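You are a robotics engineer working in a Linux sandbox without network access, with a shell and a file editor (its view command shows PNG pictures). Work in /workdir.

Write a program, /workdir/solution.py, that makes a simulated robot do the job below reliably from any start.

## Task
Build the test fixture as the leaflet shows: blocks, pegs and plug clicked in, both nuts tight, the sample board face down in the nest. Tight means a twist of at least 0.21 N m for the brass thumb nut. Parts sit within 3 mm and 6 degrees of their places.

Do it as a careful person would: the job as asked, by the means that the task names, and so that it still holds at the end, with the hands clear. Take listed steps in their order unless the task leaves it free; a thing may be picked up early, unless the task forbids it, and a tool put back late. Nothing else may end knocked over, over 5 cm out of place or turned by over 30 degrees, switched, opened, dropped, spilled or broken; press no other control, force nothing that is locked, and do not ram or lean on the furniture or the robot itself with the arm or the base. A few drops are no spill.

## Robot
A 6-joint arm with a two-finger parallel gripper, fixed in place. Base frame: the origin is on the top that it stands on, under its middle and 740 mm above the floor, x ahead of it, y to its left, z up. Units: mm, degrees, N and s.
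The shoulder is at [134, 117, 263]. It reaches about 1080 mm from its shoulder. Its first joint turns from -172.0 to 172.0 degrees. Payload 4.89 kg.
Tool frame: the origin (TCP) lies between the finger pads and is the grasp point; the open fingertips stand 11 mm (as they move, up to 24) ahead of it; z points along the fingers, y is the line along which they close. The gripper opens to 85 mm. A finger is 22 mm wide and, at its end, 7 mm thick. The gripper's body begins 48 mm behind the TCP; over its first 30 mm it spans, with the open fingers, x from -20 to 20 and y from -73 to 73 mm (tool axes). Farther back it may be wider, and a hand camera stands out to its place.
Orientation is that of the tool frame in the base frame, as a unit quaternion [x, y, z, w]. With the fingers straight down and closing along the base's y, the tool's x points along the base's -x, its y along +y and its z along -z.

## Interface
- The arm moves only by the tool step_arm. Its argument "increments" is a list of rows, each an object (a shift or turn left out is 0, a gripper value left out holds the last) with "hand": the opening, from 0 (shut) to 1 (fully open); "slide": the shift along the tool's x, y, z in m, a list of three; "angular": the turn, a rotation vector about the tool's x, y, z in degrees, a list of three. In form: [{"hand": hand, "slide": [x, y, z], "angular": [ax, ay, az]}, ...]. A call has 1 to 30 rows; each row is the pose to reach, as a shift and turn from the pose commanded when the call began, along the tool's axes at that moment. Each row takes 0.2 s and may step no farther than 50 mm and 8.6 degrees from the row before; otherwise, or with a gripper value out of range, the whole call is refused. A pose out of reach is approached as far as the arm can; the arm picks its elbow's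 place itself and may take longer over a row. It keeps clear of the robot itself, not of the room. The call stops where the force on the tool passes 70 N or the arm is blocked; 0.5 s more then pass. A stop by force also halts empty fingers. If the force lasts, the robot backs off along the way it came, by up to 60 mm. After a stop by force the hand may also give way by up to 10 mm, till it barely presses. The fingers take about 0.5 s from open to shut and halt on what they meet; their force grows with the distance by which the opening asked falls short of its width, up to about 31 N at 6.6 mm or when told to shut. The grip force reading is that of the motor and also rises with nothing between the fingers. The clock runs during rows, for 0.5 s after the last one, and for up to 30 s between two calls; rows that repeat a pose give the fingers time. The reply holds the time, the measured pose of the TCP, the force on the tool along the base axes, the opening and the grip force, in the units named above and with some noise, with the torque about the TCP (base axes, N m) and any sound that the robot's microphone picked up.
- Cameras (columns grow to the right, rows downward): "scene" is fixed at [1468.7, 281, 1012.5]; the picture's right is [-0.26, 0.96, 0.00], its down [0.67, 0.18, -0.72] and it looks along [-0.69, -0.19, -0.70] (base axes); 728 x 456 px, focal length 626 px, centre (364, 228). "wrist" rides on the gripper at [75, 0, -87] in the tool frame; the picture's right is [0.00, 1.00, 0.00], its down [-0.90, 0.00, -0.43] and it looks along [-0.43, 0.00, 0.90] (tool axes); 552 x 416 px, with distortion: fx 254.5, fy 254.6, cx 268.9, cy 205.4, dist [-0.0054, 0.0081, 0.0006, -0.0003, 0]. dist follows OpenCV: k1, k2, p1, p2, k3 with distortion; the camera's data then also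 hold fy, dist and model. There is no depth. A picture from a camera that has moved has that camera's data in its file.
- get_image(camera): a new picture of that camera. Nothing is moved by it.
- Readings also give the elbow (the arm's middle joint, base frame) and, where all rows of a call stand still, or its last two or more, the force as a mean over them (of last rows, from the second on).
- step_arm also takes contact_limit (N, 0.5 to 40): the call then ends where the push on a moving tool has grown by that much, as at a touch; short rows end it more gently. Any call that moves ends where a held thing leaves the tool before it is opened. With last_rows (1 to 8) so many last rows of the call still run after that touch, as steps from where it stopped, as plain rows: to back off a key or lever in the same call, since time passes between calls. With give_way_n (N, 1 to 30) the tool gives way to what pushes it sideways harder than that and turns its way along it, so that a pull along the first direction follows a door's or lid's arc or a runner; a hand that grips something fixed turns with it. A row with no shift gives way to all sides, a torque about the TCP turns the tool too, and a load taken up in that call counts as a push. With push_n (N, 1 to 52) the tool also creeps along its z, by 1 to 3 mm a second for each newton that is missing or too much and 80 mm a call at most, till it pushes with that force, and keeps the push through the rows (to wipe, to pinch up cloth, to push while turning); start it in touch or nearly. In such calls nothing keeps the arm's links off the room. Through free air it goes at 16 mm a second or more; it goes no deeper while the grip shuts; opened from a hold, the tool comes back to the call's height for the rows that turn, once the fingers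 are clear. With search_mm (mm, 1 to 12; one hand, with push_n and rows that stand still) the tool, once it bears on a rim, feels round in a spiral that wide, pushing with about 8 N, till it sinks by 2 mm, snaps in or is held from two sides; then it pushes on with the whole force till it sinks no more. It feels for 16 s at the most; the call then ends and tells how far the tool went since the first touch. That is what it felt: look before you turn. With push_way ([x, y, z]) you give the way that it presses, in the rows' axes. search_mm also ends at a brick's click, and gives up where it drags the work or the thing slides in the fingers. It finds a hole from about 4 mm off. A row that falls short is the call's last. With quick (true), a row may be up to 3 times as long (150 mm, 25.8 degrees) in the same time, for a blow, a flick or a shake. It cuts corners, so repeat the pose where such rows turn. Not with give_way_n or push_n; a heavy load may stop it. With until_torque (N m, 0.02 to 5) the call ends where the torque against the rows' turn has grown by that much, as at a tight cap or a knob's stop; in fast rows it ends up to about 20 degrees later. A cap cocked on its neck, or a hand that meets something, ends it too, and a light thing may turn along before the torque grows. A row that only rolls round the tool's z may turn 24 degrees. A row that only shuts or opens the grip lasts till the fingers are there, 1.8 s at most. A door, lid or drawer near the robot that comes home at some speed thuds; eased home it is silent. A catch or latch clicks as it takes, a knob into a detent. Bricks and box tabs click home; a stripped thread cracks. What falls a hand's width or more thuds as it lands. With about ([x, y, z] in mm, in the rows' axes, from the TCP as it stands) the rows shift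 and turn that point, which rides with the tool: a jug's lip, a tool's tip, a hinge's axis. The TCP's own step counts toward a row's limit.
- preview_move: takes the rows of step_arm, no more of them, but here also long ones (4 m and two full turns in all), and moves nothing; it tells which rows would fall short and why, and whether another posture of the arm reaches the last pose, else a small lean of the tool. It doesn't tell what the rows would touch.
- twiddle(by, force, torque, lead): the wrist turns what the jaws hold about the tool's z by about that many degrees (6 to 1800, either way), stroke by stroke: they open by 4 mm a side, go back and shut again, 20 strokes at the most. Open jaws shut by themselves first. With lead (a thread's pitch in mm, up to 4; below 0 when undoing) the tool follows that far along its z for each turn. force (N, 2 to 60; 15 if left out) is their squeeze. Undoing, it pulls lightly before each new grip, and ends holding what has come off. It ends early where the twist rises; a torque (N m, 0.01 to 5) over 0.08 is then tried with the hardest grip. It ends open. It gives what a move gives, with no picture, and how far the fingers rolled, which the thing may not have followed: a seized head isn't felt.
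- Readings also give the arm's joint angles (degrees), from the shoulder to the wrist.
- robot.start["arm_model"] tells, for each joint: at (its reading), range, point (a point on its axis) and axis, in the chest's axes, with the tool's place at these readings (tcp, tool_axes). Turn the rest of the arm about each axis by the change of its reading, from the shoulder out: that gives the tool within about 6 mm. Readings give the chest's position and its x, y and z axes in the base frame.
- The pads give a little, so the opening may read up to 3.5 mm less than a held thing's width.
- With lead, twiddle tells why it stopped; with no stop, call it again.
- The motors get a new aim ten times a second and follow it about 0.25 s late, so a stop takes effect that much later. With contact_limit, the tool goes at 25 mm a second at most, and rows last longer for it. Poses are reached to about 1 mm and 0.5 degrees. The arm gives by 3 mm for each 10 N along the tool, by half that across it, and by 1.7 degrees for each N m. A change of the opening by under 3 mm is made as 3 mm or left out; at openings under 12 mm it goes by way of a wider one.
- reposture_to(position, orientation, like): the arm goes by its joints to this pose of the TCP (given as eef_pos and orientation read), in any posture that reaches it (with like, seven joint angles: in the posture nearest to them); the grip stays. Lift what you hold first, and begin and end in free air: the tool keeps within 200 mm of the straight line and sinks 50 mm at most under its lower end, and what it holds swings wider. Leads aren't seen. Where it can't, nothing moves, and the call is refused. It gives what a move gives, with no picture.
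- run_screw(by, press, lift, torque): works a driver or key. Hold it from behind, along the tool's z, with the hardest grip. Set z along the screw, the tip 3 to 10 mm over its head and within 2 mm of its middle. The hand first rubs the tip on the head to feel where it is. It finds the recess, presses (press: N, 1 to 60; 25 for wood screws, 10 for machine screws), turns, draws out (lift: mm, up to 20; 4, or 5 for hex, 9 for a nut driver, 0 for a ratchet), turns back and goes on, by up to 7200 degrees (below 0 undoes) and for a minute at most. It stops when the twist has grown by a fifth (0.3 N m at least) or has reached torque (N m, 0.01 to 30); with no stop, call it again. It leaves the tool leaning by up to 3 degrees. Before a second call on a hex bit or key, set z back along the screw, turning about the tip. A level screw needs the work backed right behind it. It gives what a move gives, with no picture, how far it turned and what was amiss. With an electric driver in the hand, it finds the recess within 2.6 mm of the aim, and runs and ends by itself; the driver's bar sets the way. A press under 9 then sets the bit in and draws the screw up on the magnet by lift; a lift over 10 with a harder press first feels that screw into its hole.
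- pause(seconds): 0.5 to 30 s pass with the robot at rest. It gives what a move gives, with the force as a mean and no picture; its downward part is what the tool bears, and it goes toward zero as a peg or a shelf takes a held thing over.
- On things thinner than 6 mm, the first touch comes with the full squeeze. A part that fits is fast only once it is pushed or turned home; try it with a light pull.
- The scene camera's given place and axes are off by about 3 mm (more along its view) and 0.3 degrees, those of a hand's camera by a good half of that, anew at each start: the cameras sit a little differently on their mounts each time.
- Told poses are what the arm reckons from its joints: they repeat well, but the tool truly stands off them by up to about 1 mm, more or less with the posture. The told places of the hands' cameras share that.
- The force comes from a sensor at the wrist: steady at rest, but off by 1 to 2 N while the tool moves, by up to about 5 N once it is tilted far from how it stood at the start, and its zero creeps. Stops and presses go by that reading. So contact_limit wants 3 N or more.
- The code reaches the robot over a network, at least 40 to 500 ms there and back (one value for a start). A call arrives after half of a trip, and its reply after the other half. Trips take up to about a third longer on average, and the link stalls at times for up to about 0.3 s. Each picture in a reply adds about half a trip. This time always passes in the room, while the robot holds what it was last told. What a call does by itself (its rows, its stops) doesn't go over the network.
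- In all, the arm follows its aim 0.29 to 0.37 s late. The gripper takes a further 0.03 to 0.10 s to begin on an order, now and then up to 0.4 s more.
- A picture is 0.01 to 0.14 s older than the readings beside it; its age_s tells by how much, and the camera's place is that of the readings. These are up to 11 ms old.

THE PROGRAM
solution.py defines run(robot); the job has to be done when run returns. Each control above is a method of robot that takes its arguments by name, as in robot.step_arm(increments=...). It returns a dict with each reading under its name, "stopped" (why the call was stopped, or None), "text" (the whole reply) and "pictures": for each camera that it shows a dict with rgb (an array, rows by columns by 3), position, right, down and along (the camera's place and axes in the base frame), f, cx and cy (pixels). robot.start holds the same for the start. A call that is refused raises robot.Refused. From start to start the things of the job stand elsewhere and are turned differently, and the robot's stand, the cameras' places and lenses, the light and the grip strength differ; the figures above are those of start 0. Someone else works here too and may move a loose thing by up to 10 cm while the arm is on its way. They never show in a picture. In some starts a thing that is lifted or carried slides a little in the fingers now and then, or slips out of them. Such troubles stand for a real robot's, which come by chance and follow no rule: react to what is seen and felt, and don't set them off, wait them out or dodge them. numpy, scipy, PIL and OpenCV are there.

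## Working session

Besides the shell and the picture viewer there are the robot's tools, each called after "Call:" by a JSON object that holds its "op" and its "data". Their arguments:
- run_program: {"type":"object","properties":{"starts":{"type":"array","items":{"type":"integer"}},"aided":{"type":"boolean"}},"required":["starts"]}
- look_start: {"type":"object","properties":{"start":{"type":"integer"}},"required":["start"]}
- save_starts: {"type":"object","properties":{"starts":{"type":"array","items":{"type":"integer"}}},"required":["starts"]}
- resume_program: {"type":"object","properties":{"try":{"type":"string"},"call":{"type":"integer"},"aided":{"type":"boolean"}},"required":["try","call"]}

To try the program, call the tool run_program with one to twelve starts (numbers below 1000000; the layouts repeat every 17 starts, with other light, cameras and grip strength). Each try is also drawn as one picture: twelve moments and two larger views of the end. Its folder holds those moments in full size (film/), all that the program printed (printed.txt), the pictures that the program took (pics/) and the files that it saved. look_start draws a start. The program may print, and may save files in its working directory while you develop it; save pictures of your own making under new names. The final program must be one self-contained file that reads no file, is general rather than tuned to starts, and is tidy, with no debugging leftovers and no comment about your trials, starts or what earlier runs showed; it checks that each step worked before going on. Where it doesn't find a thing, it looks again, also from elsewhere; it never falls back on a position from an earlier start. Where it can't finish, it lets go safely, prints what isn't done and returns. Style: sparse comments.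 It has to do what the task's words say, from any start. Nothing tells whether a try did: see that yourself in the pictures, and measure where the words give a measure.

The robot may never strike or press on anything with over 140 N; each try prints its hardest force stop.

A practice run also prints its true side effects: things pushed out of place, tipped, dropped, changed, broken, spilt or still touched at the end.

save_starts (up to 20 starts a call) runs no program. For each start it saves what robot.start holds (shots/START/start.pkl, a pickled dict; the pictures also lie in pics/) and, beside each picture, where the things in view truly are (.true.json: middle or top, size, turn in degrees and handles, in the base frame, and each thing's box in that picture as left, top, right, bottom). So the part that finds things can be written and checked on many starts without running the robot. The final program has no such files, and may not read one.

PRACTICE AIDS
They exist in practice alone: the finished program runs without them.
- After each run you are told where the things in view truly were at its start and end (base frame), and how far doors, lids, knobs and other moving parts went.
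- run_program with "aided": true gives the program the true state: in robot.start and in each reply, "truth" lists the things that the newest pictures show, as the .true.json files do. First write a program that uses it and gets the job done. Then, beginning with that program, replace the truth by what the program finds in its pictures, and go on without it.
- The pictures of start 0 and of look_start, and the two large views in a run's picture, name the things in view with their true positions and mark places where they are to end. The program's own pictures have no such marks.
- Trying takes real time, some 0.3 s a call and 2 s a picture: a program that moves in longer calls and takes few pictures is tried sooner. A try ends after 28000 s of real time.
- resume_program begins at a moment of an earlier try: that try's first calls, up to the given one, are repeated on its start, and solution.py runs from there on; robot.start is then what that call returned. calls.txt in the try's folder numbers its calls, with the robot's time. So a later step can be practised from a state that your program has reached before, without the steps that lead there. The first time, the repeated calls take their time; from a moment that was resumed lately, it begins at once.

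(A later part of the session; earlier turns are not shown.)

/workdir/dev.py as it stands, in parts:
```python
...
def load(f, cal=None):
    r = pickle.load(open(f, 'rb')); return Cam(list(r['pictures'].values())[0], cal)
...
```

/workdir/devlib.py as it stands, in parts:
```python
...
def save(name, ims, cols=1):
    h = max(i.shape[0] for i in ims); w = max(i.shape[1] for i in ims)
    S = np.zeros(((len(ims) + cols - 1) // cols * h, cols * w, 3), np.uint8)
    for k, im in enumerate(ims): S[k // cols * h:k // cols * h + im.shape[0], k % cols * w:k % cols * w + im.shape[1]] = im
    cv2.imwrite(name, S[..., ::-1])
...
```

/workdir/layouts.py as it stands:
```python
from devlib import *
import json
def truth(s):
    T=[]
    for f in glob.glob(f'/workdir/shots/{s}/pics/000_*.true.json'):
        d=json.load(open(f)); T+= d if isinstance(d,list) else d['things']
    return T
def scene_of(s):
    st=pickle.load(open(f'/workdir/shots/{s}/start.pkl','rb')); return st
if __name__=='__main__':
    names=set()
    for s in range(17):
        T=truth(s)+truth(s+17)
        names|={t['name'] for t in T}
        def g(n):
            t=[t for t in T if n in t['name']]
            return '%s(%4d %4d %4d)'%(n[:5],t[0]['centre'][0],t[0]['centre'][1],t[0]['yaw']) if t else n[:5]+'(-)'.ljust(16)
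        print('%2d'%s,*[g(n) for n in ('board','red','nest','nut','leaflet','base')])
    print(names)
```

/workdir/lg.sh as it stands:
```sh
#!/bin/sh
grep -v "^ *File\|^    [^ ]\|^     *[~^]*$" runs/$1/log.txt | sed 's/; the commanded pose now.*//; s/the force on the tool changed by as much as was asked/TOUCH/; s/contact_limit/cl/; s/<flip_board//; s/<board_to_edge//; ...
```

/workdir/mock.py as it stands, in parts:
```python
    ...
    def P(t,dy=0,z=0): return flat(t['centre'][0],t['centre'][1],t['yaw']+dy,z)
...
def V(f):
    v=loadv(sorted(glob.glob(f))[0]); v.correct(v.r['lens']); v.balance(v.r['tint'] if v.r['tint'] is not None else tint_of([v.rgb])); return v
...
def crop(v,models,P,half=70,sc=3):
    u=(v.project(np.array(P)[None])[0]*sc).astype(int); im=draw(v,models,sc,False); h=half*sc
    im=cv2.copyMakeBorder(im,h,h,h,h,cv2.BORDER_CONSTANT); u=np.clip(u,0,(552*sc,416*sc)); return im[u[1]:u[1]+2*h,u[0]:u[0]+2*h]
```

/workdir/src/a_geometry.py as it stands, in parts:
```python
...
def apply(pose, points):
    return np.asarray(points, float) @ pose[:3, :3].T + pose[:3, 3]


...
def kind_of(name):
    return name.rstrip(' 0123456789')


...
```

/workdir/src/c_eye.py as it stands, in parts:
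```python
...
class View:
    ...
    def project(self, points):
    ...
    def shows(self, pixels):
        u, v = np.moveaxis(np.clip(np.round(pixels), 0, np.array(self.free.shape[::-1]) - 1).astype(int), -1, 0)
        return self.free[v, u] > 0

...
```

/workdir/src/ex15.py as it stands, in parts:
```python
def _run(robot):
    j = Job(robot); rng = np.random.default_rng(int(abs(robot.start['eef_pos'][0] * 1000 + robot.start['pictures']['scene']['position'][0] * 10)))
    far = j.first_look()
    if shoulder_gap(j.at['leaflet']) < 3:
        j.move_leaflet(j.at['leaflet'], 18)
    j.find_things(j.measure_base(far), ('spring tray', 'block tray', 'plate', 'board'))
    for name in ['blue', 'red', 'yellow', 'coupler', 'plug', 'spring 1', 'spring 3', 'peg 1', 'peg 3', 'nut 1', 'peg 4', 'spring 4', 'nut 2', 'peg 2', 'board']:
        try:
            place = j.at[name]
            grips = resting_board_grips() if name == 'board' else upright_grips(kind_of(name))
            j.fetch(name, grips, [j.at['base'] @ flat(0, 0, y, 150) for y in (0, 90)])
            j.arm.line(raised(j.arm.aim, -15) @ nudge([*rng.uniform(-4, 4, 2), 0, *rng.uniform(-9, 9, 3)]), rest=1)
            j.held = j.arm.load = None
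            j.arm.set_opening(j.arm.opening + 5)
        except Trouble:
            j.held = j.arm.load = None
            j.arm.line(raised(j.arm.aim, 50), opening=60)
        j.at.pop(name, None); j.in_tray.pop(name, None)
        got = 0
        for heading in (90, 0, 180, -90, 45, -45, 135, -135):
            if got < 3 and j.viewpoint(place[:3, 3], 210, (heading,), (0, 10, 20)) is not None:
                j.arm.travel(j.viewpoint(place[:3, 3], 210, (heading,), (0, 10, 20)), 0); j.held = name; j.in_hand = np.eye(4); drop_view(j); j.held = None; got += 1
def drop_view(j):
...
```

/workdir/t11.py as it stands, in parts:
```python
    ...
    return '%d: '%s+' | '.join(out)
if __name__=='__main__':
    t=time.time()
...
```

Call:
{"op": "run_program", "data": {"starts": [6,7,8,13,16], "aided": true}}

```text
start 6: the program ran to its end; ended at 607 s after 284 calls; force stops 0; side effects: fx guide0 on the floor; picture: runs/024_start6/film.png
truly, at the start (base frame, mm): nest plate middle [681.0, 356.0, 16.0], turned 49.0 degrees; green spring middle [717.0, 222.0, 19.0], turned 46.0 degrees; green spring middle [745.0, 251.0, 19.0], turned 46.0 degrees; green spring middle [772.0, 280.0, 19.0], turned 46.0 degrees; green spring middle [800.0, 309.0, 19.0], turned 46.0 degrees; sample board middle [293.0, -42.0, 19.0], turned -57.0 degrees; red probe block middle [401.0, -138.0, 23.0], turned 34.0 degrees; yellow probe block middle [464.0, -96.0, 23.0], turned 34.0 degrees; blue probe block middle [339.0, -181.0, 23.0], turned 34.0 degrees; coil coupler middle [370.0, -159.0, 19.0], turned 34.0 degrees; brass thumb nut middle [868.0, 308.0, 21.0], turned 46.0 degrees; brass thumb nut middle [832.0, 343.0, 21.0], turned 46.0 degrees; white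 guide peg middle [753.0, 187.0, 18.0], turned 46.0 degrees; white guide peg middle [781.0, 216.0, 18.0], turned 46.0 degrees; white guide peg middle [808.0, 245.0, 18.0], turned 46.0 degrees; white guide peg middle [836.0, 274.0, 18.0], turned 46.0 degrees
truly, at the end (base frame, mm): nest plate middle [681.0, 356.0, 16.0], turned 49.0 degrees; green spring middle [732.0, 235.0, 20.0], turned 135.0 degrees; green spring middle [745.0, 251.0, 19.0], turned 47.0 degrees; green spring middle [772.0, 293.0, 20.0], turned -13.0 degrees; green spring middle [799.0, 310.0, 19.0], turned 46.0 degrees; sample board middle [297.0, -47.0, 19.0], turned -46.0 degrees; red probe block middle [415.0, -134.0, 20.0], turned -118.0 degrees; yellow probe block middle [527.0, -86.0, 6.0], turned -137.0 degrees; blue probe block middle [404.0, -211.0, 6.0], turned -110.0 degrees; coil coupler middle [354.0, -170.0, 24.0], turned 38.0 degrees; brass thumb nut middle [873.0, 309.0, 21.0], turned 68.0 degrees; brass thumb nut middle [829.0, 340.0, 21.0], turned 37.0 degrees; white guide peg middle [822.0, 286.0, 20.0], turned 61.0 degrees; white guide peg middle [786.0, 279.0, 24.0], turned 46.0 degrees; white guide peg middle [802.0, 291.0, 20.0], turned -39.0 degrees; coding plug middle [503.0, -102.0, 21.0], turned -146.0 degrees

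start 7: the program ran to its end; ended at 635 s after 285 calls; force stops 0; side effects: fx coupler on the floor; picture: runs/024_start7/film.png
truly, at the start (base frame, mm): nest plate middle [605.0, 309.0, 16.0], turned 24.0 degrees; green spring middle [701.0, 197.0, 19.0], turned 43.0 degrees; green spring middle [730.0, 224.0, 19.0], turned 43.0 degrees; green spring middle [759.0, 252.0, 19.0], turned 43.0 degrees; green spring middle [789.0, 279.0, 19.0], turned 43.0 degrees; sample board middle [288.0, -7.0, 19.0], turned -54.0 degrees; red probe block middle [370.0, -177.0, 23.0], turned 46.0 degrees; yellow probe block middle [424.0, -123.0, 23.0], turned 46.0 degrees; blue probe block middle [317.0, -231.0, 23.0], turned 46.0 degrees; coil coupler middle [344.0, -204.0, 19.0], turned 46.0 degrees; brass thumb nut middle [857.0, 275.0, 21.0], turned 43.0 degrees; brass thumb nut middle [823.0, 311.0, 21.0], turned 43.0 degrees; white guide peg middle [735.0, 161.0, 18.0], turned 43.0 degrees; white guide peg middle [764.0, 188.0, 18.0], turned 43.0 degrees; white guide peg middle [794.0, 215.0, 18.0], turned 43.0 degrees; white guide peg middle [823.0, 243.0, 18.0], turned 43.0 degrees
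truly, at the end (base frame, mm): nest plate middle [605.0, 309.0, 16.0], turned 24.0 degrees; green spring middle [696.0, 209.0, 24.0], turned 49.0 degrees; green spring middle [730.0, 224.0, 19.0], turned 43.0 degrees; green spring middle [768.0, 239.0, 20.0], turned 42.0 degrees; green spring middle [792.0, 155.0, 11.0], turned -30.0 degrees; sample board middle [289.0, -11.0, 19.0], turned -38.0 degrees; red probe block middle [428.0, -225.0, 7.0], turned 54.0 degrees; yellow probe block middle [485.0, -180.0, 6.0], turned 73.0 degrees; blue probe block middle [321.0, -226.0, 20.0], turned 44.0 degrees; coil coupler middle [580.0, -844.0, -727.0], turned 130.0 degrees; brass thumb nut middle [860.0, 260.0, 21.0], turned 47.0 degrees; brass thumb nut middle [817.0, 265.0, 21.0], turned 33.0 degrees; white guide peg middle [712.0, 206.0, 20.0], turned 10.0 degrees; white guide peg middle [762.0, 170.0, 20.0], turned 25.0 degrees; white guide peg middle [753.0, 221.0, 20.0], turned 31.0 degrees; white guide peg middle [822.0, 226.0, 20.0], turned -115.0 degrees

start 8: the program ran to its end; ended at 63 s after 25 calls; force stops 0; side effects: none; picture: runs/024_start8/film.png
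truly, at the start (base frame, mm): nest plate middle [259.0, -206.0, 16.0], turned 99.0 degrees; green spring middle [425.0, -308.0, 19.0], turned 94.0 degrees; green spring middle [423.0, -268.0, 19.0], turned 94.0 degrees; green spring middle [420.0, -229.0, 19.0], turned 94.0 degrees; green spring middle [417.0, -189.0, 19.0], turned 94.0 degrees; sample board middle [157.0, -648.0, 19.0], turned -7.0 degrees; red probe block middle [367.0, -779.0, 23.0], turned 90.0 degrees; yellow probe block middle [367.0, -703.0, 23.0], turned 90.0 degrees; blue probe block middle [367.0, -855.0, 23.0], turned 90.0 degrees; coil coupler middle [367.0, -817.0, 19.0], turned 90.0 degrees; brass thumb nut middle [463.0, -138.0, 21.0], turned 94.0 degrees; brass thumb nut middle [414.0, -142.0, 21.0], turned 94.0 degrees; white guide peg middle [475.0, -305.0, 18.0], turned 94.0 degrees; white guide peg middle [473.0, -265.0, 18.0], turned 94.0 degrees; white guide peg middle [470.0, -225.0, 18.0], turned 94.0 degrees; white guide peg middle [467.0, -185.0, 18.0], turned 94.0 degrees
truly, at the end (base frame, mm): nest plate middle [259.0, -206.0, 16.0], turned 99.0 degrees; green spring middle [425.0, -308.0, 19.0], turned 94.0 degrees; green spring middle [423.0, -268.0, 19.0], turned 94.0 degrees; green spring middle [420.0, -229.0, 19.0], turned 94.0 degrees; green spring middle [417.0, -189.0, 19.0], turned 94.0 degrees; sample board middle [157.0, -648.0, 19.0], turned -7.0 degrees; red probe block middle [367.0, -779.0, 23.0], turned 90.0 degrees; yellow probe block middle [367.0, -703.0, 23.0], turned 90.0 degrees; blue probe block middle [367.0, -854.0, 23.0], turned 90.0 degrees; coil coupler middle [367.0, -817.0, 19.0], turned 90.0 degrees; brass thumb nut middle [463.0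, -138.0, 21.0], turned 94.0 degrees; brass thumb nut middle [414.0, -142.0, 21.0], turned 94.0 degrees; white guide peg middle [475.0, -305.0, 18.0], turned 94.0 degrees; white guide peg middle [473.0, -265.0, 18.0], turned 94.0 degrees; white guide peg middle [470.0, -225.0, 18.0], turned 94.0 degrees; white guide peg middle [467.0, -185.0, 18.0], turned 94.0 degrees
<run_path>.Trouble: no free way

start 13: the program ran to its end; ended at 662 s after 270 calls; force stops 0; side effects: fx spring0 on the floor; fx guide0 on the floor; picture: runs/024_start13/film.png
truly, at the start (base frame, mm): nest plate middle [674.0, 328.0, 16.0], turned 30.0 degrees; green spring middle [703.0, 166.0, 19.0], turned 47.0 degrees; green spring middle [730.0, 195.0, 19.0], turned 47.0 degrees; green spring middle [758.0, 224.0, 19.0], turned 47.0 degrees; green spring middle [785.0, 254.0, 19.0], turned 47.0 degrees; sample board middle [323.0, -110.0, 19.0], turned -83.0 degrees; red probe block middle [357.0, -249.0, 23.0], turned 40.0 degrees; yellow probe block middle [416.0, -200.0, 23.0], turned 40.0 degrees; blue probe block middle [299.0, -298.0, 23.0], turned 40.0 degrees; coil coupler middle [328.0, -273.0, 19.0], turned 40.0 degrees; brass thumb nut middle [854.0, 254.0, 21.0], turned 47.0 degrees; brass thumb nut middle [817.0, 288.0, 21.0], turned 47.0 degrees; white guide peg middle [740.0, 132.0, 18.0], turned 47.0 degrees; white guide peg middle [767.0, 161.0, 18.0], turned 47.0 degrees; white guide peg middle [794.0, 190.0, 18.0], turned 47.0 degrees; white guide peg middle [822.0, 219.0, 18.0], turned 47.0 degrees
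truly, at the end (base frame, mm): nest plate middle [674.0, 328.0, 16.0], turned 30.0 degrees; green spring middle [721.0, 204.0, 19.0], turned 45.0 degrees; green spring middle [740.0, 200.0, 20.0], turned -111.0 degrees; green spring middle [781.0, 257.0, 19.0], turned 42.0 degrees; sample board middle [320.0, -104.0, 19.0], turned -76.0 degrees; red probe block middle [374.0, -230.0, 21.0], turned -138.0 degrees; yellow probe block middle [419.0, -170.0, 20.0], turned -41.0 degrees; blue probe block middle [307.0, -305.0, 20.0], turned 123.0 degrees; coil coupler middle [327.0, -275.0, 24.0], turned 53.0 degrees; brass thumb nut middle [853.0, 259.0, 21.0], turned 48.0 degrees; brass thumb nut middle [823.0, 334.0, 15.0], turned -76.0 degrees; white guide peg middle [755.0, 167.0, 18.0], turned 42.0 degrees; white guide peg middle [714.0, 249.0, 7.0], turned 93.0 degrees; white guide peg middle [786.0, 230.0, 20.0], turned -89.0 degrees; coding plug middle [404.0, -210.0, 26.0], turned 43.0 degrees; sample rest middle [323.0, -110.0, 7.0], turned 7.0 degrees

start 16: the program ran to its end; ended at 707 s after 313 calls; force stops 0; side effects: fx blue on the floor; picture: runs/024_start16/film.png
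truly, at the start (base frame, mm): nest plate middle [668.0, 325.0, 16.0], turned 61.0 degrees; green spring middle [666.0, 113.0, 19.0], turned 46.0 degrees; green spring middle [694.0, 141.0, 19.0], turned 46.0 degrees; green spring middle [722.0, 170.0, 19.0], turned 46.0 degrees; green spring middle [749.0, 199.0, 19.0], turned 46.0 degrees; sample board middle [278.0, -53.0, 19.0], turned -39.0 degrees; red probe block middle [390.0, -195.0, 23.0], turned 39.0 degrees; yellow probe block middle [449.0, -148.0, 23.0], turned 39.0 degrees; blue probe block middle [331.0, -243.0, 23.0], turned 39.0 degrees; coil coupler middle [360.0, -219.0, 19.0], turned 39.0 degrees; brass thumb nut middle [818.0, 199.0, 21.0], turned 46.0 degrees; brass thumb nut middle [782.0, 233.0, 21.0], turned 46.0 degrees; white guide peg middle [703.0, 78.0, 18.0], turned 46.0 degrees; white guide peg middle [730.0, 107.0, 18.0], turned 46.0 degrees; white guide peg middle [758.0, 136.0, 18.0], turned 46.0 degrees; white guide peg middle [785.0, 165.0, 18.0], turned 46.0 degrees
truly, at the end (base frame, mm): nest plate middle [668.0, 325.0, 16.0], turned 61.0 degrees; green spring middle [668.0, 117.0, 19.0], turned 3.0 degrees; green spring middle [693.0, 142.0, 19.0], turned 39.0 degrees; green spring middle [839.0, 154.0, 11.0], turned 0.0 degrees; green spring middle [746.0, 196.0, 19.0], turned -33.0 degrees; sample board middle [275.0, -53.0, 19.0], turned -29.0 degrees; red probe block middle [404.0, -194.0, 20.0], turned -109.0 degrees; yellow probe block middle [425.0, -150.0, 37.0], turned -126.0 degrees; blue probe block middle [673.0, -531.0, -734.0], turned 31.0 degrees; coil coupler middle [354.0, -219.0, 27.0], turned 29.0 degrees; brass thumb nut middle [817.0, 201.0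, 21.0], turned 35.0 degrees; brass thumb nut middle [781.0, 233.0, 21.0], turned 57.0 degrees; white guide peg middle [692.0, 126.0, 20.0], turned -130.0 degrees; white guide peg middle [730.0, 107.0, 18.0], turned 46.0 degrees; white guide peg middle [724.0, 183.0, 20.0], turned 44.0 degrees; white guide peg middle [816.0, 136.0, 7.0], turned -106.0 degrees
```

```bash
cd /workdir; ./lg.sh 024_start8 | tail -7; cat > drops.py <<'E'
from mock import *
TRUE={'red':'red probe','yellow':'yellow probe','blue':'blue probe','coupler':'coupler','plate':'nest plate','board':'sample board','spring':'green spring','peg':'guide peg','nut':'thumb nut','plug':'plug'}
def cases(pat='runs/024_start*'):
    out=[]
    for d in sorted(glob.glob(pat)):
        fs=sorted(glob.glob(d+'/*.pkl')); groups={}
        for k,f in enumerate(fs):
            if 'drop_view' in f: groups.setdefault(f.split('_')[-1][:-4],[]).append(k)
        for name,ks in groups.items():
            R=[pickle.load(open(fs[k],'rb')) for k in ks]; full=R[0]['held']; kind=kind_of(full)
            before=[pickle.load(open(f,'rb')) for f in fs[max(0,ks[0]-3):ks[0]] if 'take' in f and name in f]
            if not before: continue
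            old=[t for t in before[-1]['truth'] if TRUE[kind] in t['name']]; P=before[-1]['tool']@before[-1]['in_hand']
            keep=[t['centre'] for t in old if norm(np.array(t['centre'][:2])-P[:2,3])>9]
            new=[t for r in R for t in r['truth'] if TRUE[kind] in t['name'] and all(norm(np.subtract(t['centre'],c))>3 for c in keep) and norm(np.array(t['centre'][:2])-P[:2,3])<200]
            if new: out.append(dict(run=d,name=full,files=[fs[k] for k in ks],true=min(new,key=lambda t:norm(np.array(t['centre'][:2])-P[:2,3])),origin=P))
    return out
if __name__=='__main__':
    C=cases(); pickle.dump(C,open('cases.pkl','wb')); ims=[]
    C.sort(key=lambda c:kind_of(c['name']))
    for c in C:
        t=c['true']; vs=[V(f) for f in c['files']]; vs=[v for v in vs if v.shows(v.project(np.array([t['centre']])))[0]] or vs
        im=crop(vs[0],[],t['centre'],42,2).copy(); cv2.putText(im,'%s %s t%d'%(c['run'][14:],c['name'][:3],t['tilt']),(2,12),0,.45,(255,0,0),1); ims.append(im)
    save('v/a.png',ims,11); print(len(C))
E
python drops.py
```

```text
23 t60 fetch 9  [367.7,-854.2,108.2] F [-0.6,0.1,-0.9] tq [0.0,-0.07,0.01] o 43.9 g 32.8 
24 t62  3  [369.0,-855.3,98.0] F [-0.5,0.6,0.2] tq [-0.07,-0.08,0.01] o 43.9 g 32.7 out of reach,approached as far as the arm can: row 2 (row 2: joint 3 at its end (1 is at the shoulder); short by 5.0
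25 t63 so 1  [368.8,-855.2,98.1] F [-0.6,0.3,0.1] tq [-0.03,-0.08,0.02] o 49.0 g 0.1 
TROUBLE ('no free way',) travel
Traceback (most recent call last):
<run_path>.Trouble: no free way

46
```

View /workdir/v/a.png

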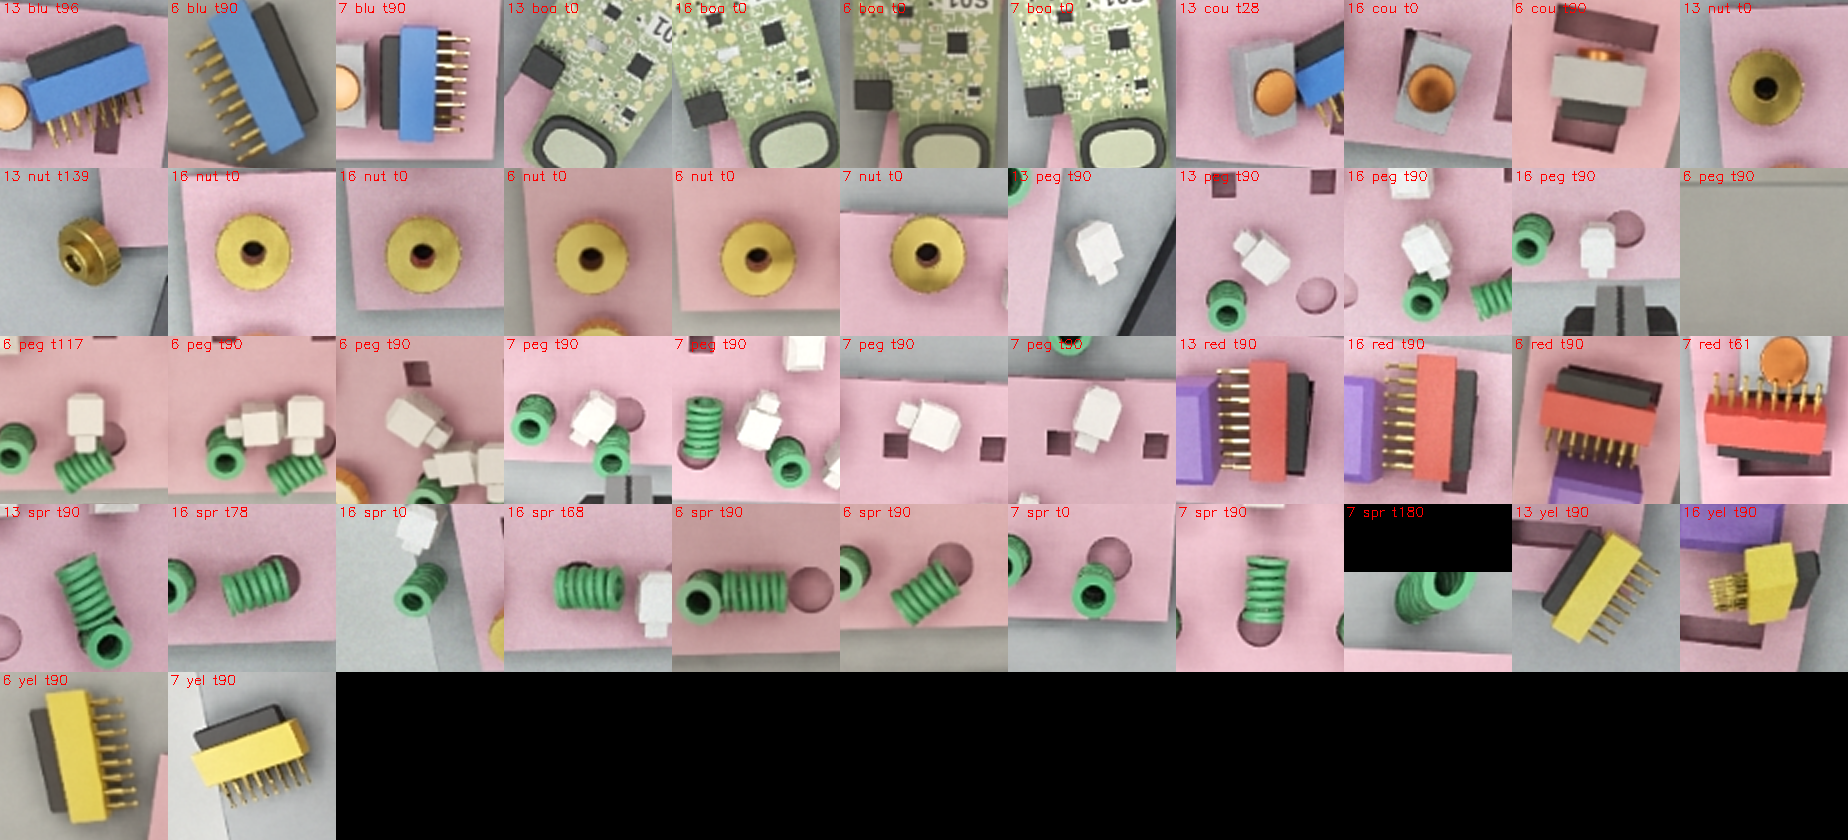

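```bash
cd /workdir && cat > t9.py <<'E'
from drops import *
C=pickle.load(open('cases.pkl','rb')); ims=[]
for run,name,k in (('13','nut 2',(0,1,2)),('7','peg 4',(0,1)),('6','coupler',(0,1)),('7','spring 3',(0,))):
    c=[c for c in C if c['run'].endswith('t'+run) and c['name']==name][0]
    ims+=[crop(V(c['files'][i]),[],c['true']['centre'],32,5) for i in k]
for f in ('runs/023_start1/06?_check_hold_plug.pkl','runs/023_start1/05?_check_hold_peg2.pkl'):
    v=V(f); ims.append(crop(v,[],apply(v.r['tool']@v.r['in_hand'],(0,0,8)),53,3)[:320,:320])
for v in Vs('runs/024_start6/*drop_view_board.pkl')+Vs('runs/024_start6/*drop_view_plug.pkl'):
    t=[t for t in v.truth if 'plug' in t['name']]
    if t and len(ims)<12: ims.append(crop(v,[],t[0]['centre'],40,4)); print(t)
save('v/a.png',ims,6)
E
python t9.py
```

```text
(no output)
```

View /workdir/v/a.png

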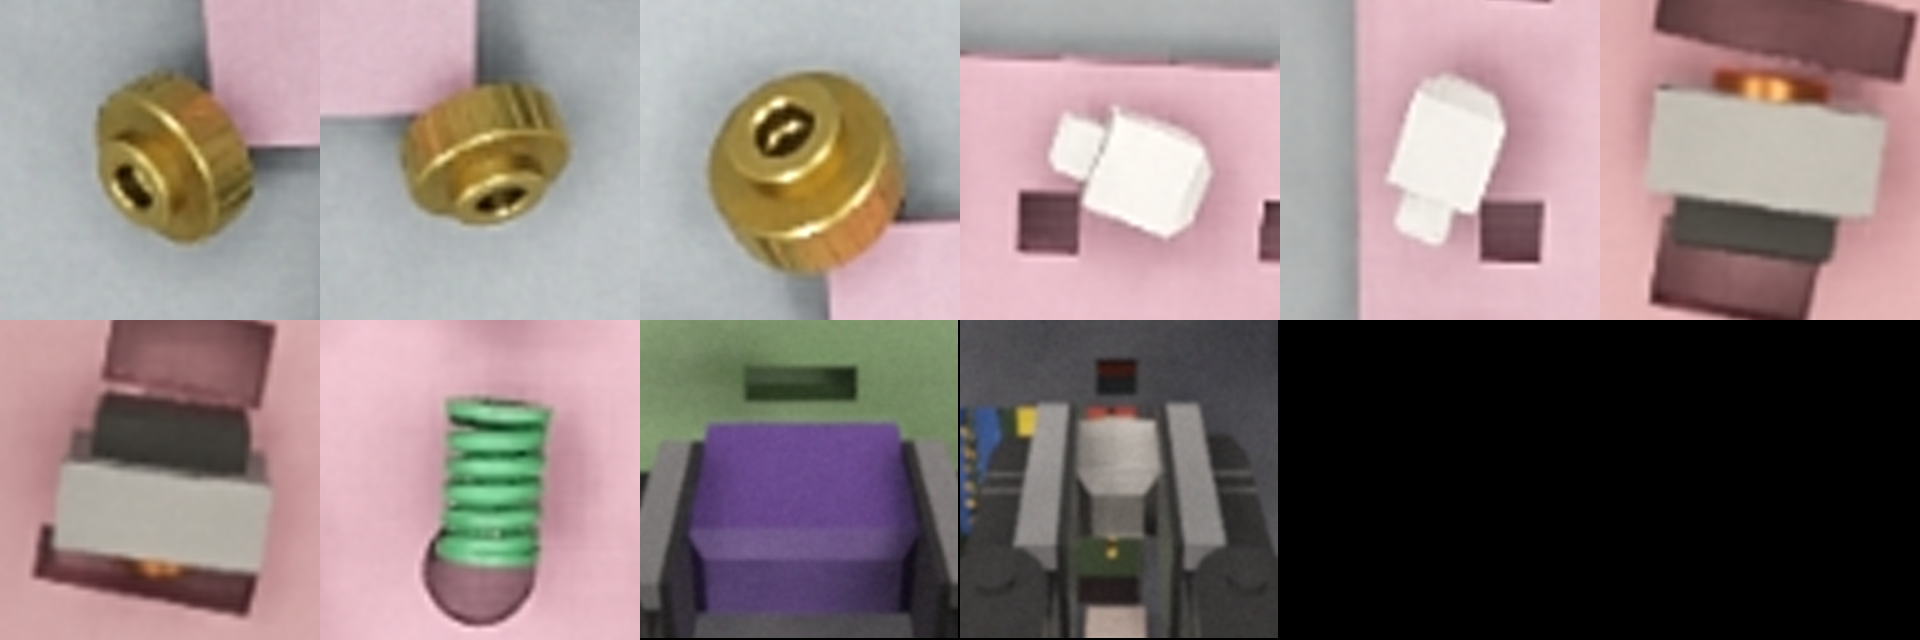

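```bash
cd /workdir && ls && wc -l src/* && cat mk.sh && cat src/a_geometry.py
```

```text
bases.pkl
cal0.npy
cases.pkl
dev.py
devlib.py
drops.py
ed.py
held.py
layouts.py
lg.sh
m1.py
m2.py
m3.py
mk.sh
mock.py
pics
runs
sheet.py
shots
solution.py
src
start0
t1.py
t10.py
t11.py
t2.py
t3.py
t4.py
t5.py
t6.py
t7.py
t8.py
t9.py
v
  308 src/a_geometry.py
  131 src/b_arm.py
  211 src/c_eye.py
   97 src/d_find.py
  140 src/e_bench.py
   51 src/ex1.py
   13 src/ex10.py
   64 src/ex11.py
   33 src/ex12.py
   15 src/ex13.py
   32 src/ex14.py
   25 src/ex15.py
   28 src/ex2.py
   37 src/ex3.py
   36 src/ex4.py
   29 src/ex5.py
   26 src/ex6.py
   23 src/ex7.py
   21 src/ex8.py
   37 src/ex9.py
  384 src/f_job.py
  159 src/lib0.py
   62 src/z_dev.py
 1962 total
#!/bin/sh
cd /workdir; cat src/[a-y]_*.py > solution.py; [ "$1" = final ] || cat src/z_dev.py >> solution.py; python -m pyflakes solution.py 2>/dev/null | grep -v redefinition; python -c "import ast;ast.parse(open('solution.py').read())"
"""Builds the test fixture: blocks, springs, nest plate, nuts, pegs, plug and sample board."""
from functools import lru_cache
from itertools import product

import cv2
import numpy as np
from numpy.linalg import inv, norm
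from scipy.optimize import least_squares
from scipy.spatial.transform import Rotation


class Trouble(Exception):
    """A step did not work out."""


class Lost(Trouble):
    """The held part has left the fingers."""


# ---------------------------------------------------------------- poses (4 x 4, mm, degrees)

def shift(x=0.0, y=0.0, z=0.0):
    pose = np.eye(4)
    pose[:3, 3] = x, y, z
    return pose


def turn(axis, degrees):
    i, j = {'x': (1, 2), 'y': (2, 0), 'z': (0, 1)}[axis]
    c, s = np.cos(np.radians(degrees)), np.sin(np.radians(degrees))
    pose = np.eye(4)
    pose[i, i], pose[i, j], pose[j, i], pose[j, j] = c, -s, s, c
    return pose


def nudge(six):
    pose = shift(*six[:3])
    pose[:3, :3] = Rotation.from_rotvec(six[3:6], degrees=True).as_matrix()
    return pose


def between(a, b):
    step = inv(a) @ b
    return np.r_[step[:3, 3], Rotation.from_matrix(step[:3, :3]).as_rotvec(degrees=True)]


def flat(x, y, yaw, z=0.0):
    return shift(x, y, z) @ turn('z', yaw)


def raised(pose, dz):
    return shift(z=dz) @ pose


def rotation(pose):
    return shift(*-pose[:3, 3]) @ pose


def apply(pose, points):
    return np.asarray(points, float) @ pose[:3, :3].T + pose[:3, 3]


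def yaw_of(pose):
    return np.degrees(np.arctan2(pose[1, 0], pose[0, 0]))


def wrap(degrees, period=360):
    return (degrees + period / 2) % period - period / 2


def apart(a, b):
    return norm(a[:2, 3] - b[:2, 3])


def straight(a, b, step, twist):
    move = between(a, b)
    n = int(np.ceil(max(norm(move[:3]) / step, norm(move[3:]) / twist, 1e-6)))
    return [a @ nudge(move * k / n) for k in range(1, n + 1)]


DOWN = turn('y', 180)


# ---------------------------------------------------------------- the arm and its hand

SHOULDER = np.array([60.0, 0.0, 263.0])
UPPER, FORE, SIDE, WRIST, TOOL = 425.0, 392.0, 134.0, 100.0, 242.0
JOINT_RANGE = np.array([[-165, -85, 12, -61, -160, -172], [165, 105, 157, 262, 160, 172]])
LENS = shift(75, 0, -87) @ turn('y', -25.5)


def forward(q):
    """The tool's pose and the arm's corner points for the six joint angles."""
    waist = shift(*SHOULDER) @ turn('z', q[0])
    upper = waist @ turn('y', q[1])
    fore = upper @ shift(z=UPPER) @ turn('y', q[2])
    wrist = fore @ shift(0, SIDE, FORE) @ turn('y', -q[3])
    tool = wrist @ shift(x=WRIST) @ turn('x', 90 - q[4]) @ DOWN @ turn('z', q[5]) @ shift(z=TOOL)
    corners = [apply(upper, [0, SIDE, 0]), apply(fore, [0, SIDE, 0]), fore[:3, 3],
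               apply(fore, [0, 0, FORE]), wrist[:3, 3], apply(wrist, [WRIST, 0, 0])]
    return tool, np.array(corners)


def inverse(pose, tucked=False):
    """The joint angles for a tool pose, elbow up; None where there are none.

    A tucked wrist points back at the robot, which lets the hand come nearer to the stand.
    """
    centre = apply(pose, [0, 0, -TOOL]) - SHOULDER
    radius = norm(centre[:2])
    if radius < SIDE + 5:
        return None
    waist = np.degrees(np.arctan2(centre[1], centre[0]) - np.arcsin(SIDE / radius))
    local = turn('z', -waist) @ pose
    z, side = local[:3, 2], -1 if tucked else 1
    swing = side * np.degrees(np.arccos(np.clip(z[1], -1, 1)))
    pitch = np.degrees(np.arctan2(-side * z[0], -side * z[2]))
    roll = yaw_of(inv(turn('y', pitch) @ turn('x', 90 - swing) @ DOWN) @ local)
    x, _, h = apply(turn('z', -waist), centre) - WRIST * turn('y', pitch)[:3, 0]
    cosine = (x * x + h * h - UPPER ** 2 - FORE ** 2) / (2 * UPPER * FORE)
    if abs(cosine) > 1:
        return None
    elbow = np.arccos(cosine)
    lift = np.degrees(np.arctan2(x, h) - np.arctan2(FORE * np.sin(elbow), UPPER + FORE * cosine))
    elbow = np.degrees(elbow)
    return np.array([waist, lift, elbow, (lift + elbow - pitch + 76) % 360 - 76, swing, roll])


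def in_range(q):
    return q is not None and (JOINT_RANGE[0] <= q).all() and (q <= JOINT_RANGE[1]).all() and abs(q[4]) > 20


def tip_ahead(opening):
    """How far the fingertips stand ahead of the TCP."""
    return np.sqrt(57.15 ** 2 - (opening / 2 - 5.5) ** 2) - 32.8


def finger_boxes(opening):
    """Each as two opposite corners in the tool frame; the two fingertips come first."""
    y, z = opening / 2, tip_ahead(opening)
    one = [((-11, y, z - 20), (11, y + 7.5, z)), ((-11, y, z - 38), (11, y + 15, z - 20)),
           ((-15, y + 4, z - 62), (15, y + 32, z - 38)), ((-20, 8, -92), (20, max(y + 32, 64), z - 62))]
    return [np.array(box) * (1, side, 1) for box in one for side in (1, -1)]


def skin(box, spacing):
    low, high = np.min(box, axis=0), np.max(box, axis=0)
    axes = [np.linspace(a, b, int(np.ceil((b - a) / spacing)) + 1) for a, b in zip(low, high)]
    points = np.array(list(product(*axes)))
    return points[((points == low) | (points == high)).any(axis=1)]


def balls(points, radius):
    return np.c_[points, np.full(len(points), radius)]


@lru_cache(maxsize=None)
def hand_balls(opening):
    """The hand as balls (x, y, z, radius) whose radii include a safety margin."""
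    fingers = finger_boxes(opening)
    boxes = [(box, 5, 0.0) for box in fingers[:2]] + [(box, 7, 1.0) for box in fingers[2:4]]
    boxes += [(box, 9, 2.5) for box in fingers[4:]]
    boxes += [(((-20, -30, -80), (20, 30, -48)), 10, 2.5), (((-50, -22, -122), (-30, 22, -78)), 10, 3.0),
              (((58, -22, -110), (90, 22, -74)), 10, 4.0)]
    axis = [(0, 0, z) for z in range(-260, -95, 15)]
    return np.vstack([balls(skin(box, gap), radius) for box, gap, radius in boxes] + [balls(axis, 46)])


def arm_balls(q):
    """The links; the last 18 balls are the wrist."""
    corners = forward(q)[1]
    return np.vstack([balls(np.linspace(*corners[k:k + 2], 9), radius) for k, radius in enumerate((62, 70, 58, 56, 54))])


def housing_balls(waist):
    """The shoulder's housing, which stands out to the arm's left."""
    angle = np.radians(np.arange(0, 360, 30))
    cap = np.c_[42 * np.cos(angle), np.full(12, 185), 42 * np.sin(angle)]
    frame = shift(*SHOULDER) @ turn('z', waist)
    return np.vstack([balls(apply(frame, cap), 28), balls(apply(frame, [(0, y, 0) for y in range(0, 135, 22)]), 66)])


# ---------------------------------------------------------------- the kit

def prism(lx, ly, z0, z1, x=0.0, y=0.0, round_=False):
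    return x, y, z0, z1, lx, ly, round_


def disc(diameter, z0, z1, x=0.0, y=0.0):
    return prism(diameter, diameter, z0, z1, x, y, True)


BASE_TOP, TRAY_TOP, PLATE_THICK, SPRING_HIGH, TONGUE = 34.0, 14.0, 10.0, 22.0, 8.0
NEST_X = -17.5
THREADED = ((-97.5, -50.0), (62.5, 50.0))
PLAIN = ((-97.5, 50.0), (62.5, -50.0))
SLOTS = {'red': (-46.5, 0, 8.5, 36.5), 'yellow': (-29.5, 0, 8.5, 36.5), 'blue': (-12.5, 0, 8.5, 36.5),
         'coupler': (10.5, -8, 12.6, 24.6), 'plug': (106.5, 0, 8.5, 24.5)}
SOCKETS = ((-30, 36), (-30, -36), (30, 19), (30, -36))
BLOCK = [prism(12, 44, 0, 14), prism(8, 36, -8, 0), prism(3, 38, 14, 26)]
SHAPES = {
    'stand': [prism(298, 376, 0, 113, 5, -35), disc(176, 0, 345, 60, 0)],
    'column': [disc(60, 0, 1500, -90, -160)],
    'table': [prism(4000, 4000, -200, 0)],
    'base': [prism(250, 155, 0, BASE_TOP), prism(304, 26, 0, 8)]
            + [disc(8, BASE_TOP, 82, *at) for at in THREADED] + [disc(8, BASE_TOP, 75, *at) for at in PLAIN],
    'plate': [prism(190, 130, 0, 10), prism(14, 30, 10, 32, -50, 0), prism(14, 30, 10, 32, 50, -7),
              prism(6, 52, 10, 15, -40, 0)],
    'leaflet': [prism(426, 306, -8, 2, 0, 150)],
    'block tray': [prism(200, 70, 0, TRAY_TOP)],
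    'spring tray': [prism(220, 100, 0, TRAY_TOP)],
    'rest': [prism(110, 42, 0, TRAY_TOP)],
    'red': BLOCK, 'yellow': BLOCK, 'blue': BLOCK,
    'coupler': [prism(20, 32, 0, 14), prism(12, 24, -8, 0), disc(17, 14, 17)],
    'plug': [prism(16, 34, 0, 34), prism(8, 24, -8, 0)],
    'peg': [prism(14, 14, 0, 16), prism(8, 8, -8, 0)],
    'spring': [disc(16, 0, SPRING_HIGH)],
    'nut': [disc(27.5, 0, 15)],
    'board': [prism(51.3, 56, -2, 2, -16.35, 0), prism(32.7, 39, -2, 2, 25.65, 8.5),
              prism(25, 36, 2, 7, 26.5, 8.5), prism(12, 16, 2, 8.5, 3.7, -20.3)],
}
POCKETS = {
    'block tray': {name: (38 * k - 76, 0, 14) for k, name in enumerate(('blue', 'coupler', 'red', 'plug', 'yellow'))},
    'spring tray': {**{f'spring {k + 1}': (40 * k - 85, 25, 8) for k in range(4)},
                    **{f'peg {k + 1}': (40 * k - 85, -25, 14) for k in range(4)},
                    'nut 1': (82.5, -25, 13), 'nut 2': (82.5, 25, 13)},
}
EASEL = shift(z=7) @ turn('x', 60)
FACE_DOWN = shift(z=6.4) @ turn('y', -5.2) @ turn('x', 181.6)


def kind_of(name):
    return name.rstrip(' 0123456789')


def part_points(kind, spacing=8):
    return np.vstack([skin(((x - lx / 2, y - ly / 2, z0), (x + lx / 2, y + ly / 2, z1)), spacing)
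                      for x, y, z0, z1, lx, ly, _ in SHAPES[kind]])


class Room:
    """Where the things are, and how near the arm comes to them."""

    def __init__(self):
        self.at = {name: np.eye(4) for name in ('stand', 'column', 'table')}

    def solids(self, without=()):
        rows = [(inv(pose @ shift(x, y, (z0 + z1) / 2)), (lx / 2, ly / 2, (z1 - z0) / 2), lx / 2 * round_)
                for name, pose in self.at.items() if name not in without
                for x, y, z0, z1, lx, ly, round_ in SHAPES[kind_of(name)]]
        return [np.array(column) for column in zip(*rows)]

    @staticmethod
    def gap(solids, spheres):
        """The least distance between the spheres and the solids, up to 40 mm."""
        def distance(points, frames, half, corner):
            local = points @ frames[:, :3, :3].transpose(0, 2, 1) + frames[:, None, :3, 3]
            out = np.abs(local) - half[:, None]
            side = out[..., :2] + corner[:, None, None]
            side = norm(np.maximum(side, 0), axis=2) + np.minimum(side.max(axis=2), 0) - corner[:, None]
            top = out[..., 2]
            return np.hypot(np.maximum(side, 0), np.maximum(top, 0)) + np.minimum(np.maximum(side, top), 0)

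        middle = spheres[:, :3].mean(axis=0)
        reach = (norm(spheres[:, :3] - middle, axis=1) + spheres[:, 3]).max()
        near = distance(middle[None], *solids)[:, 0] < reach + 40
        if not near.any():
            return 40.0
        return min(40.0, (distance(spheres[:, :3], *(s[near] for s in solids)) - spheres[:, 3]).min())

    def off(self, names, margin=0):
        """A test for points that do not lie over the named things."""
        def test(points):
            free = True
            for name in names:
                if name in self.at:
                    x, y, _, _, lx, ly, _ = SHAPES[kind_of(name)][0]
                    local = apply(inv(self.at[name]), points)
                    free &= (np.abs(local[..., :2] - (x, y)) > (lx / 2 + margin, ly / 2 + margin)).any(axis=-1)
            return free & np.ones(points.shape[:-1], bool)
        return test

    def clearance(self, poses, opening, load=None, without=(), tucked=False):
        """The least gap of hand, load and arm over the tool poses; very negative if one is out of reach."""
        joints = [inverse(pose, tucked) for pose in poses]
        if not all(in_range(q) for q in joints):
            return -1000.0
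        for_hand, for_arm = self.solids(without), self.solids((*without, 'stand'))
        hand = hand_balls(round(opening))
        if load is not None:
            hand = np.vstack([hand, load])
        least = 40.0
        for pose, q in zip(poses, joints):
            placed = np.c_[apply(pose, hand[:, :3]), hand[:, 3]]
            arm = arm_balls(q)
            body = np.vstack([housing_balls(q[0]), arm[:-18]])
            own = norm(placed[::4, None, :3] - body[:, :3], axis=2) - placed[::4, 3:] - body[:, 3]
            least = min(least, self.gap(for_hand, placed), self.gap(for_arm, arm[1:]), own.min() + (-9 if tucked else 14))
            if least < -10:
                break
        return least


def shoulder_gap(leaflet, waists=range(-170, 171, 5)):
    """How near the shoulder's housing comes to the leaflet at these angles of the first joint."""
    alone = Room()
    alone.at = {'leaflet': leaflet}
    return alone.gap(alone.solids(), np.vstack([housing_balls(waist) for waist in waists]))
```

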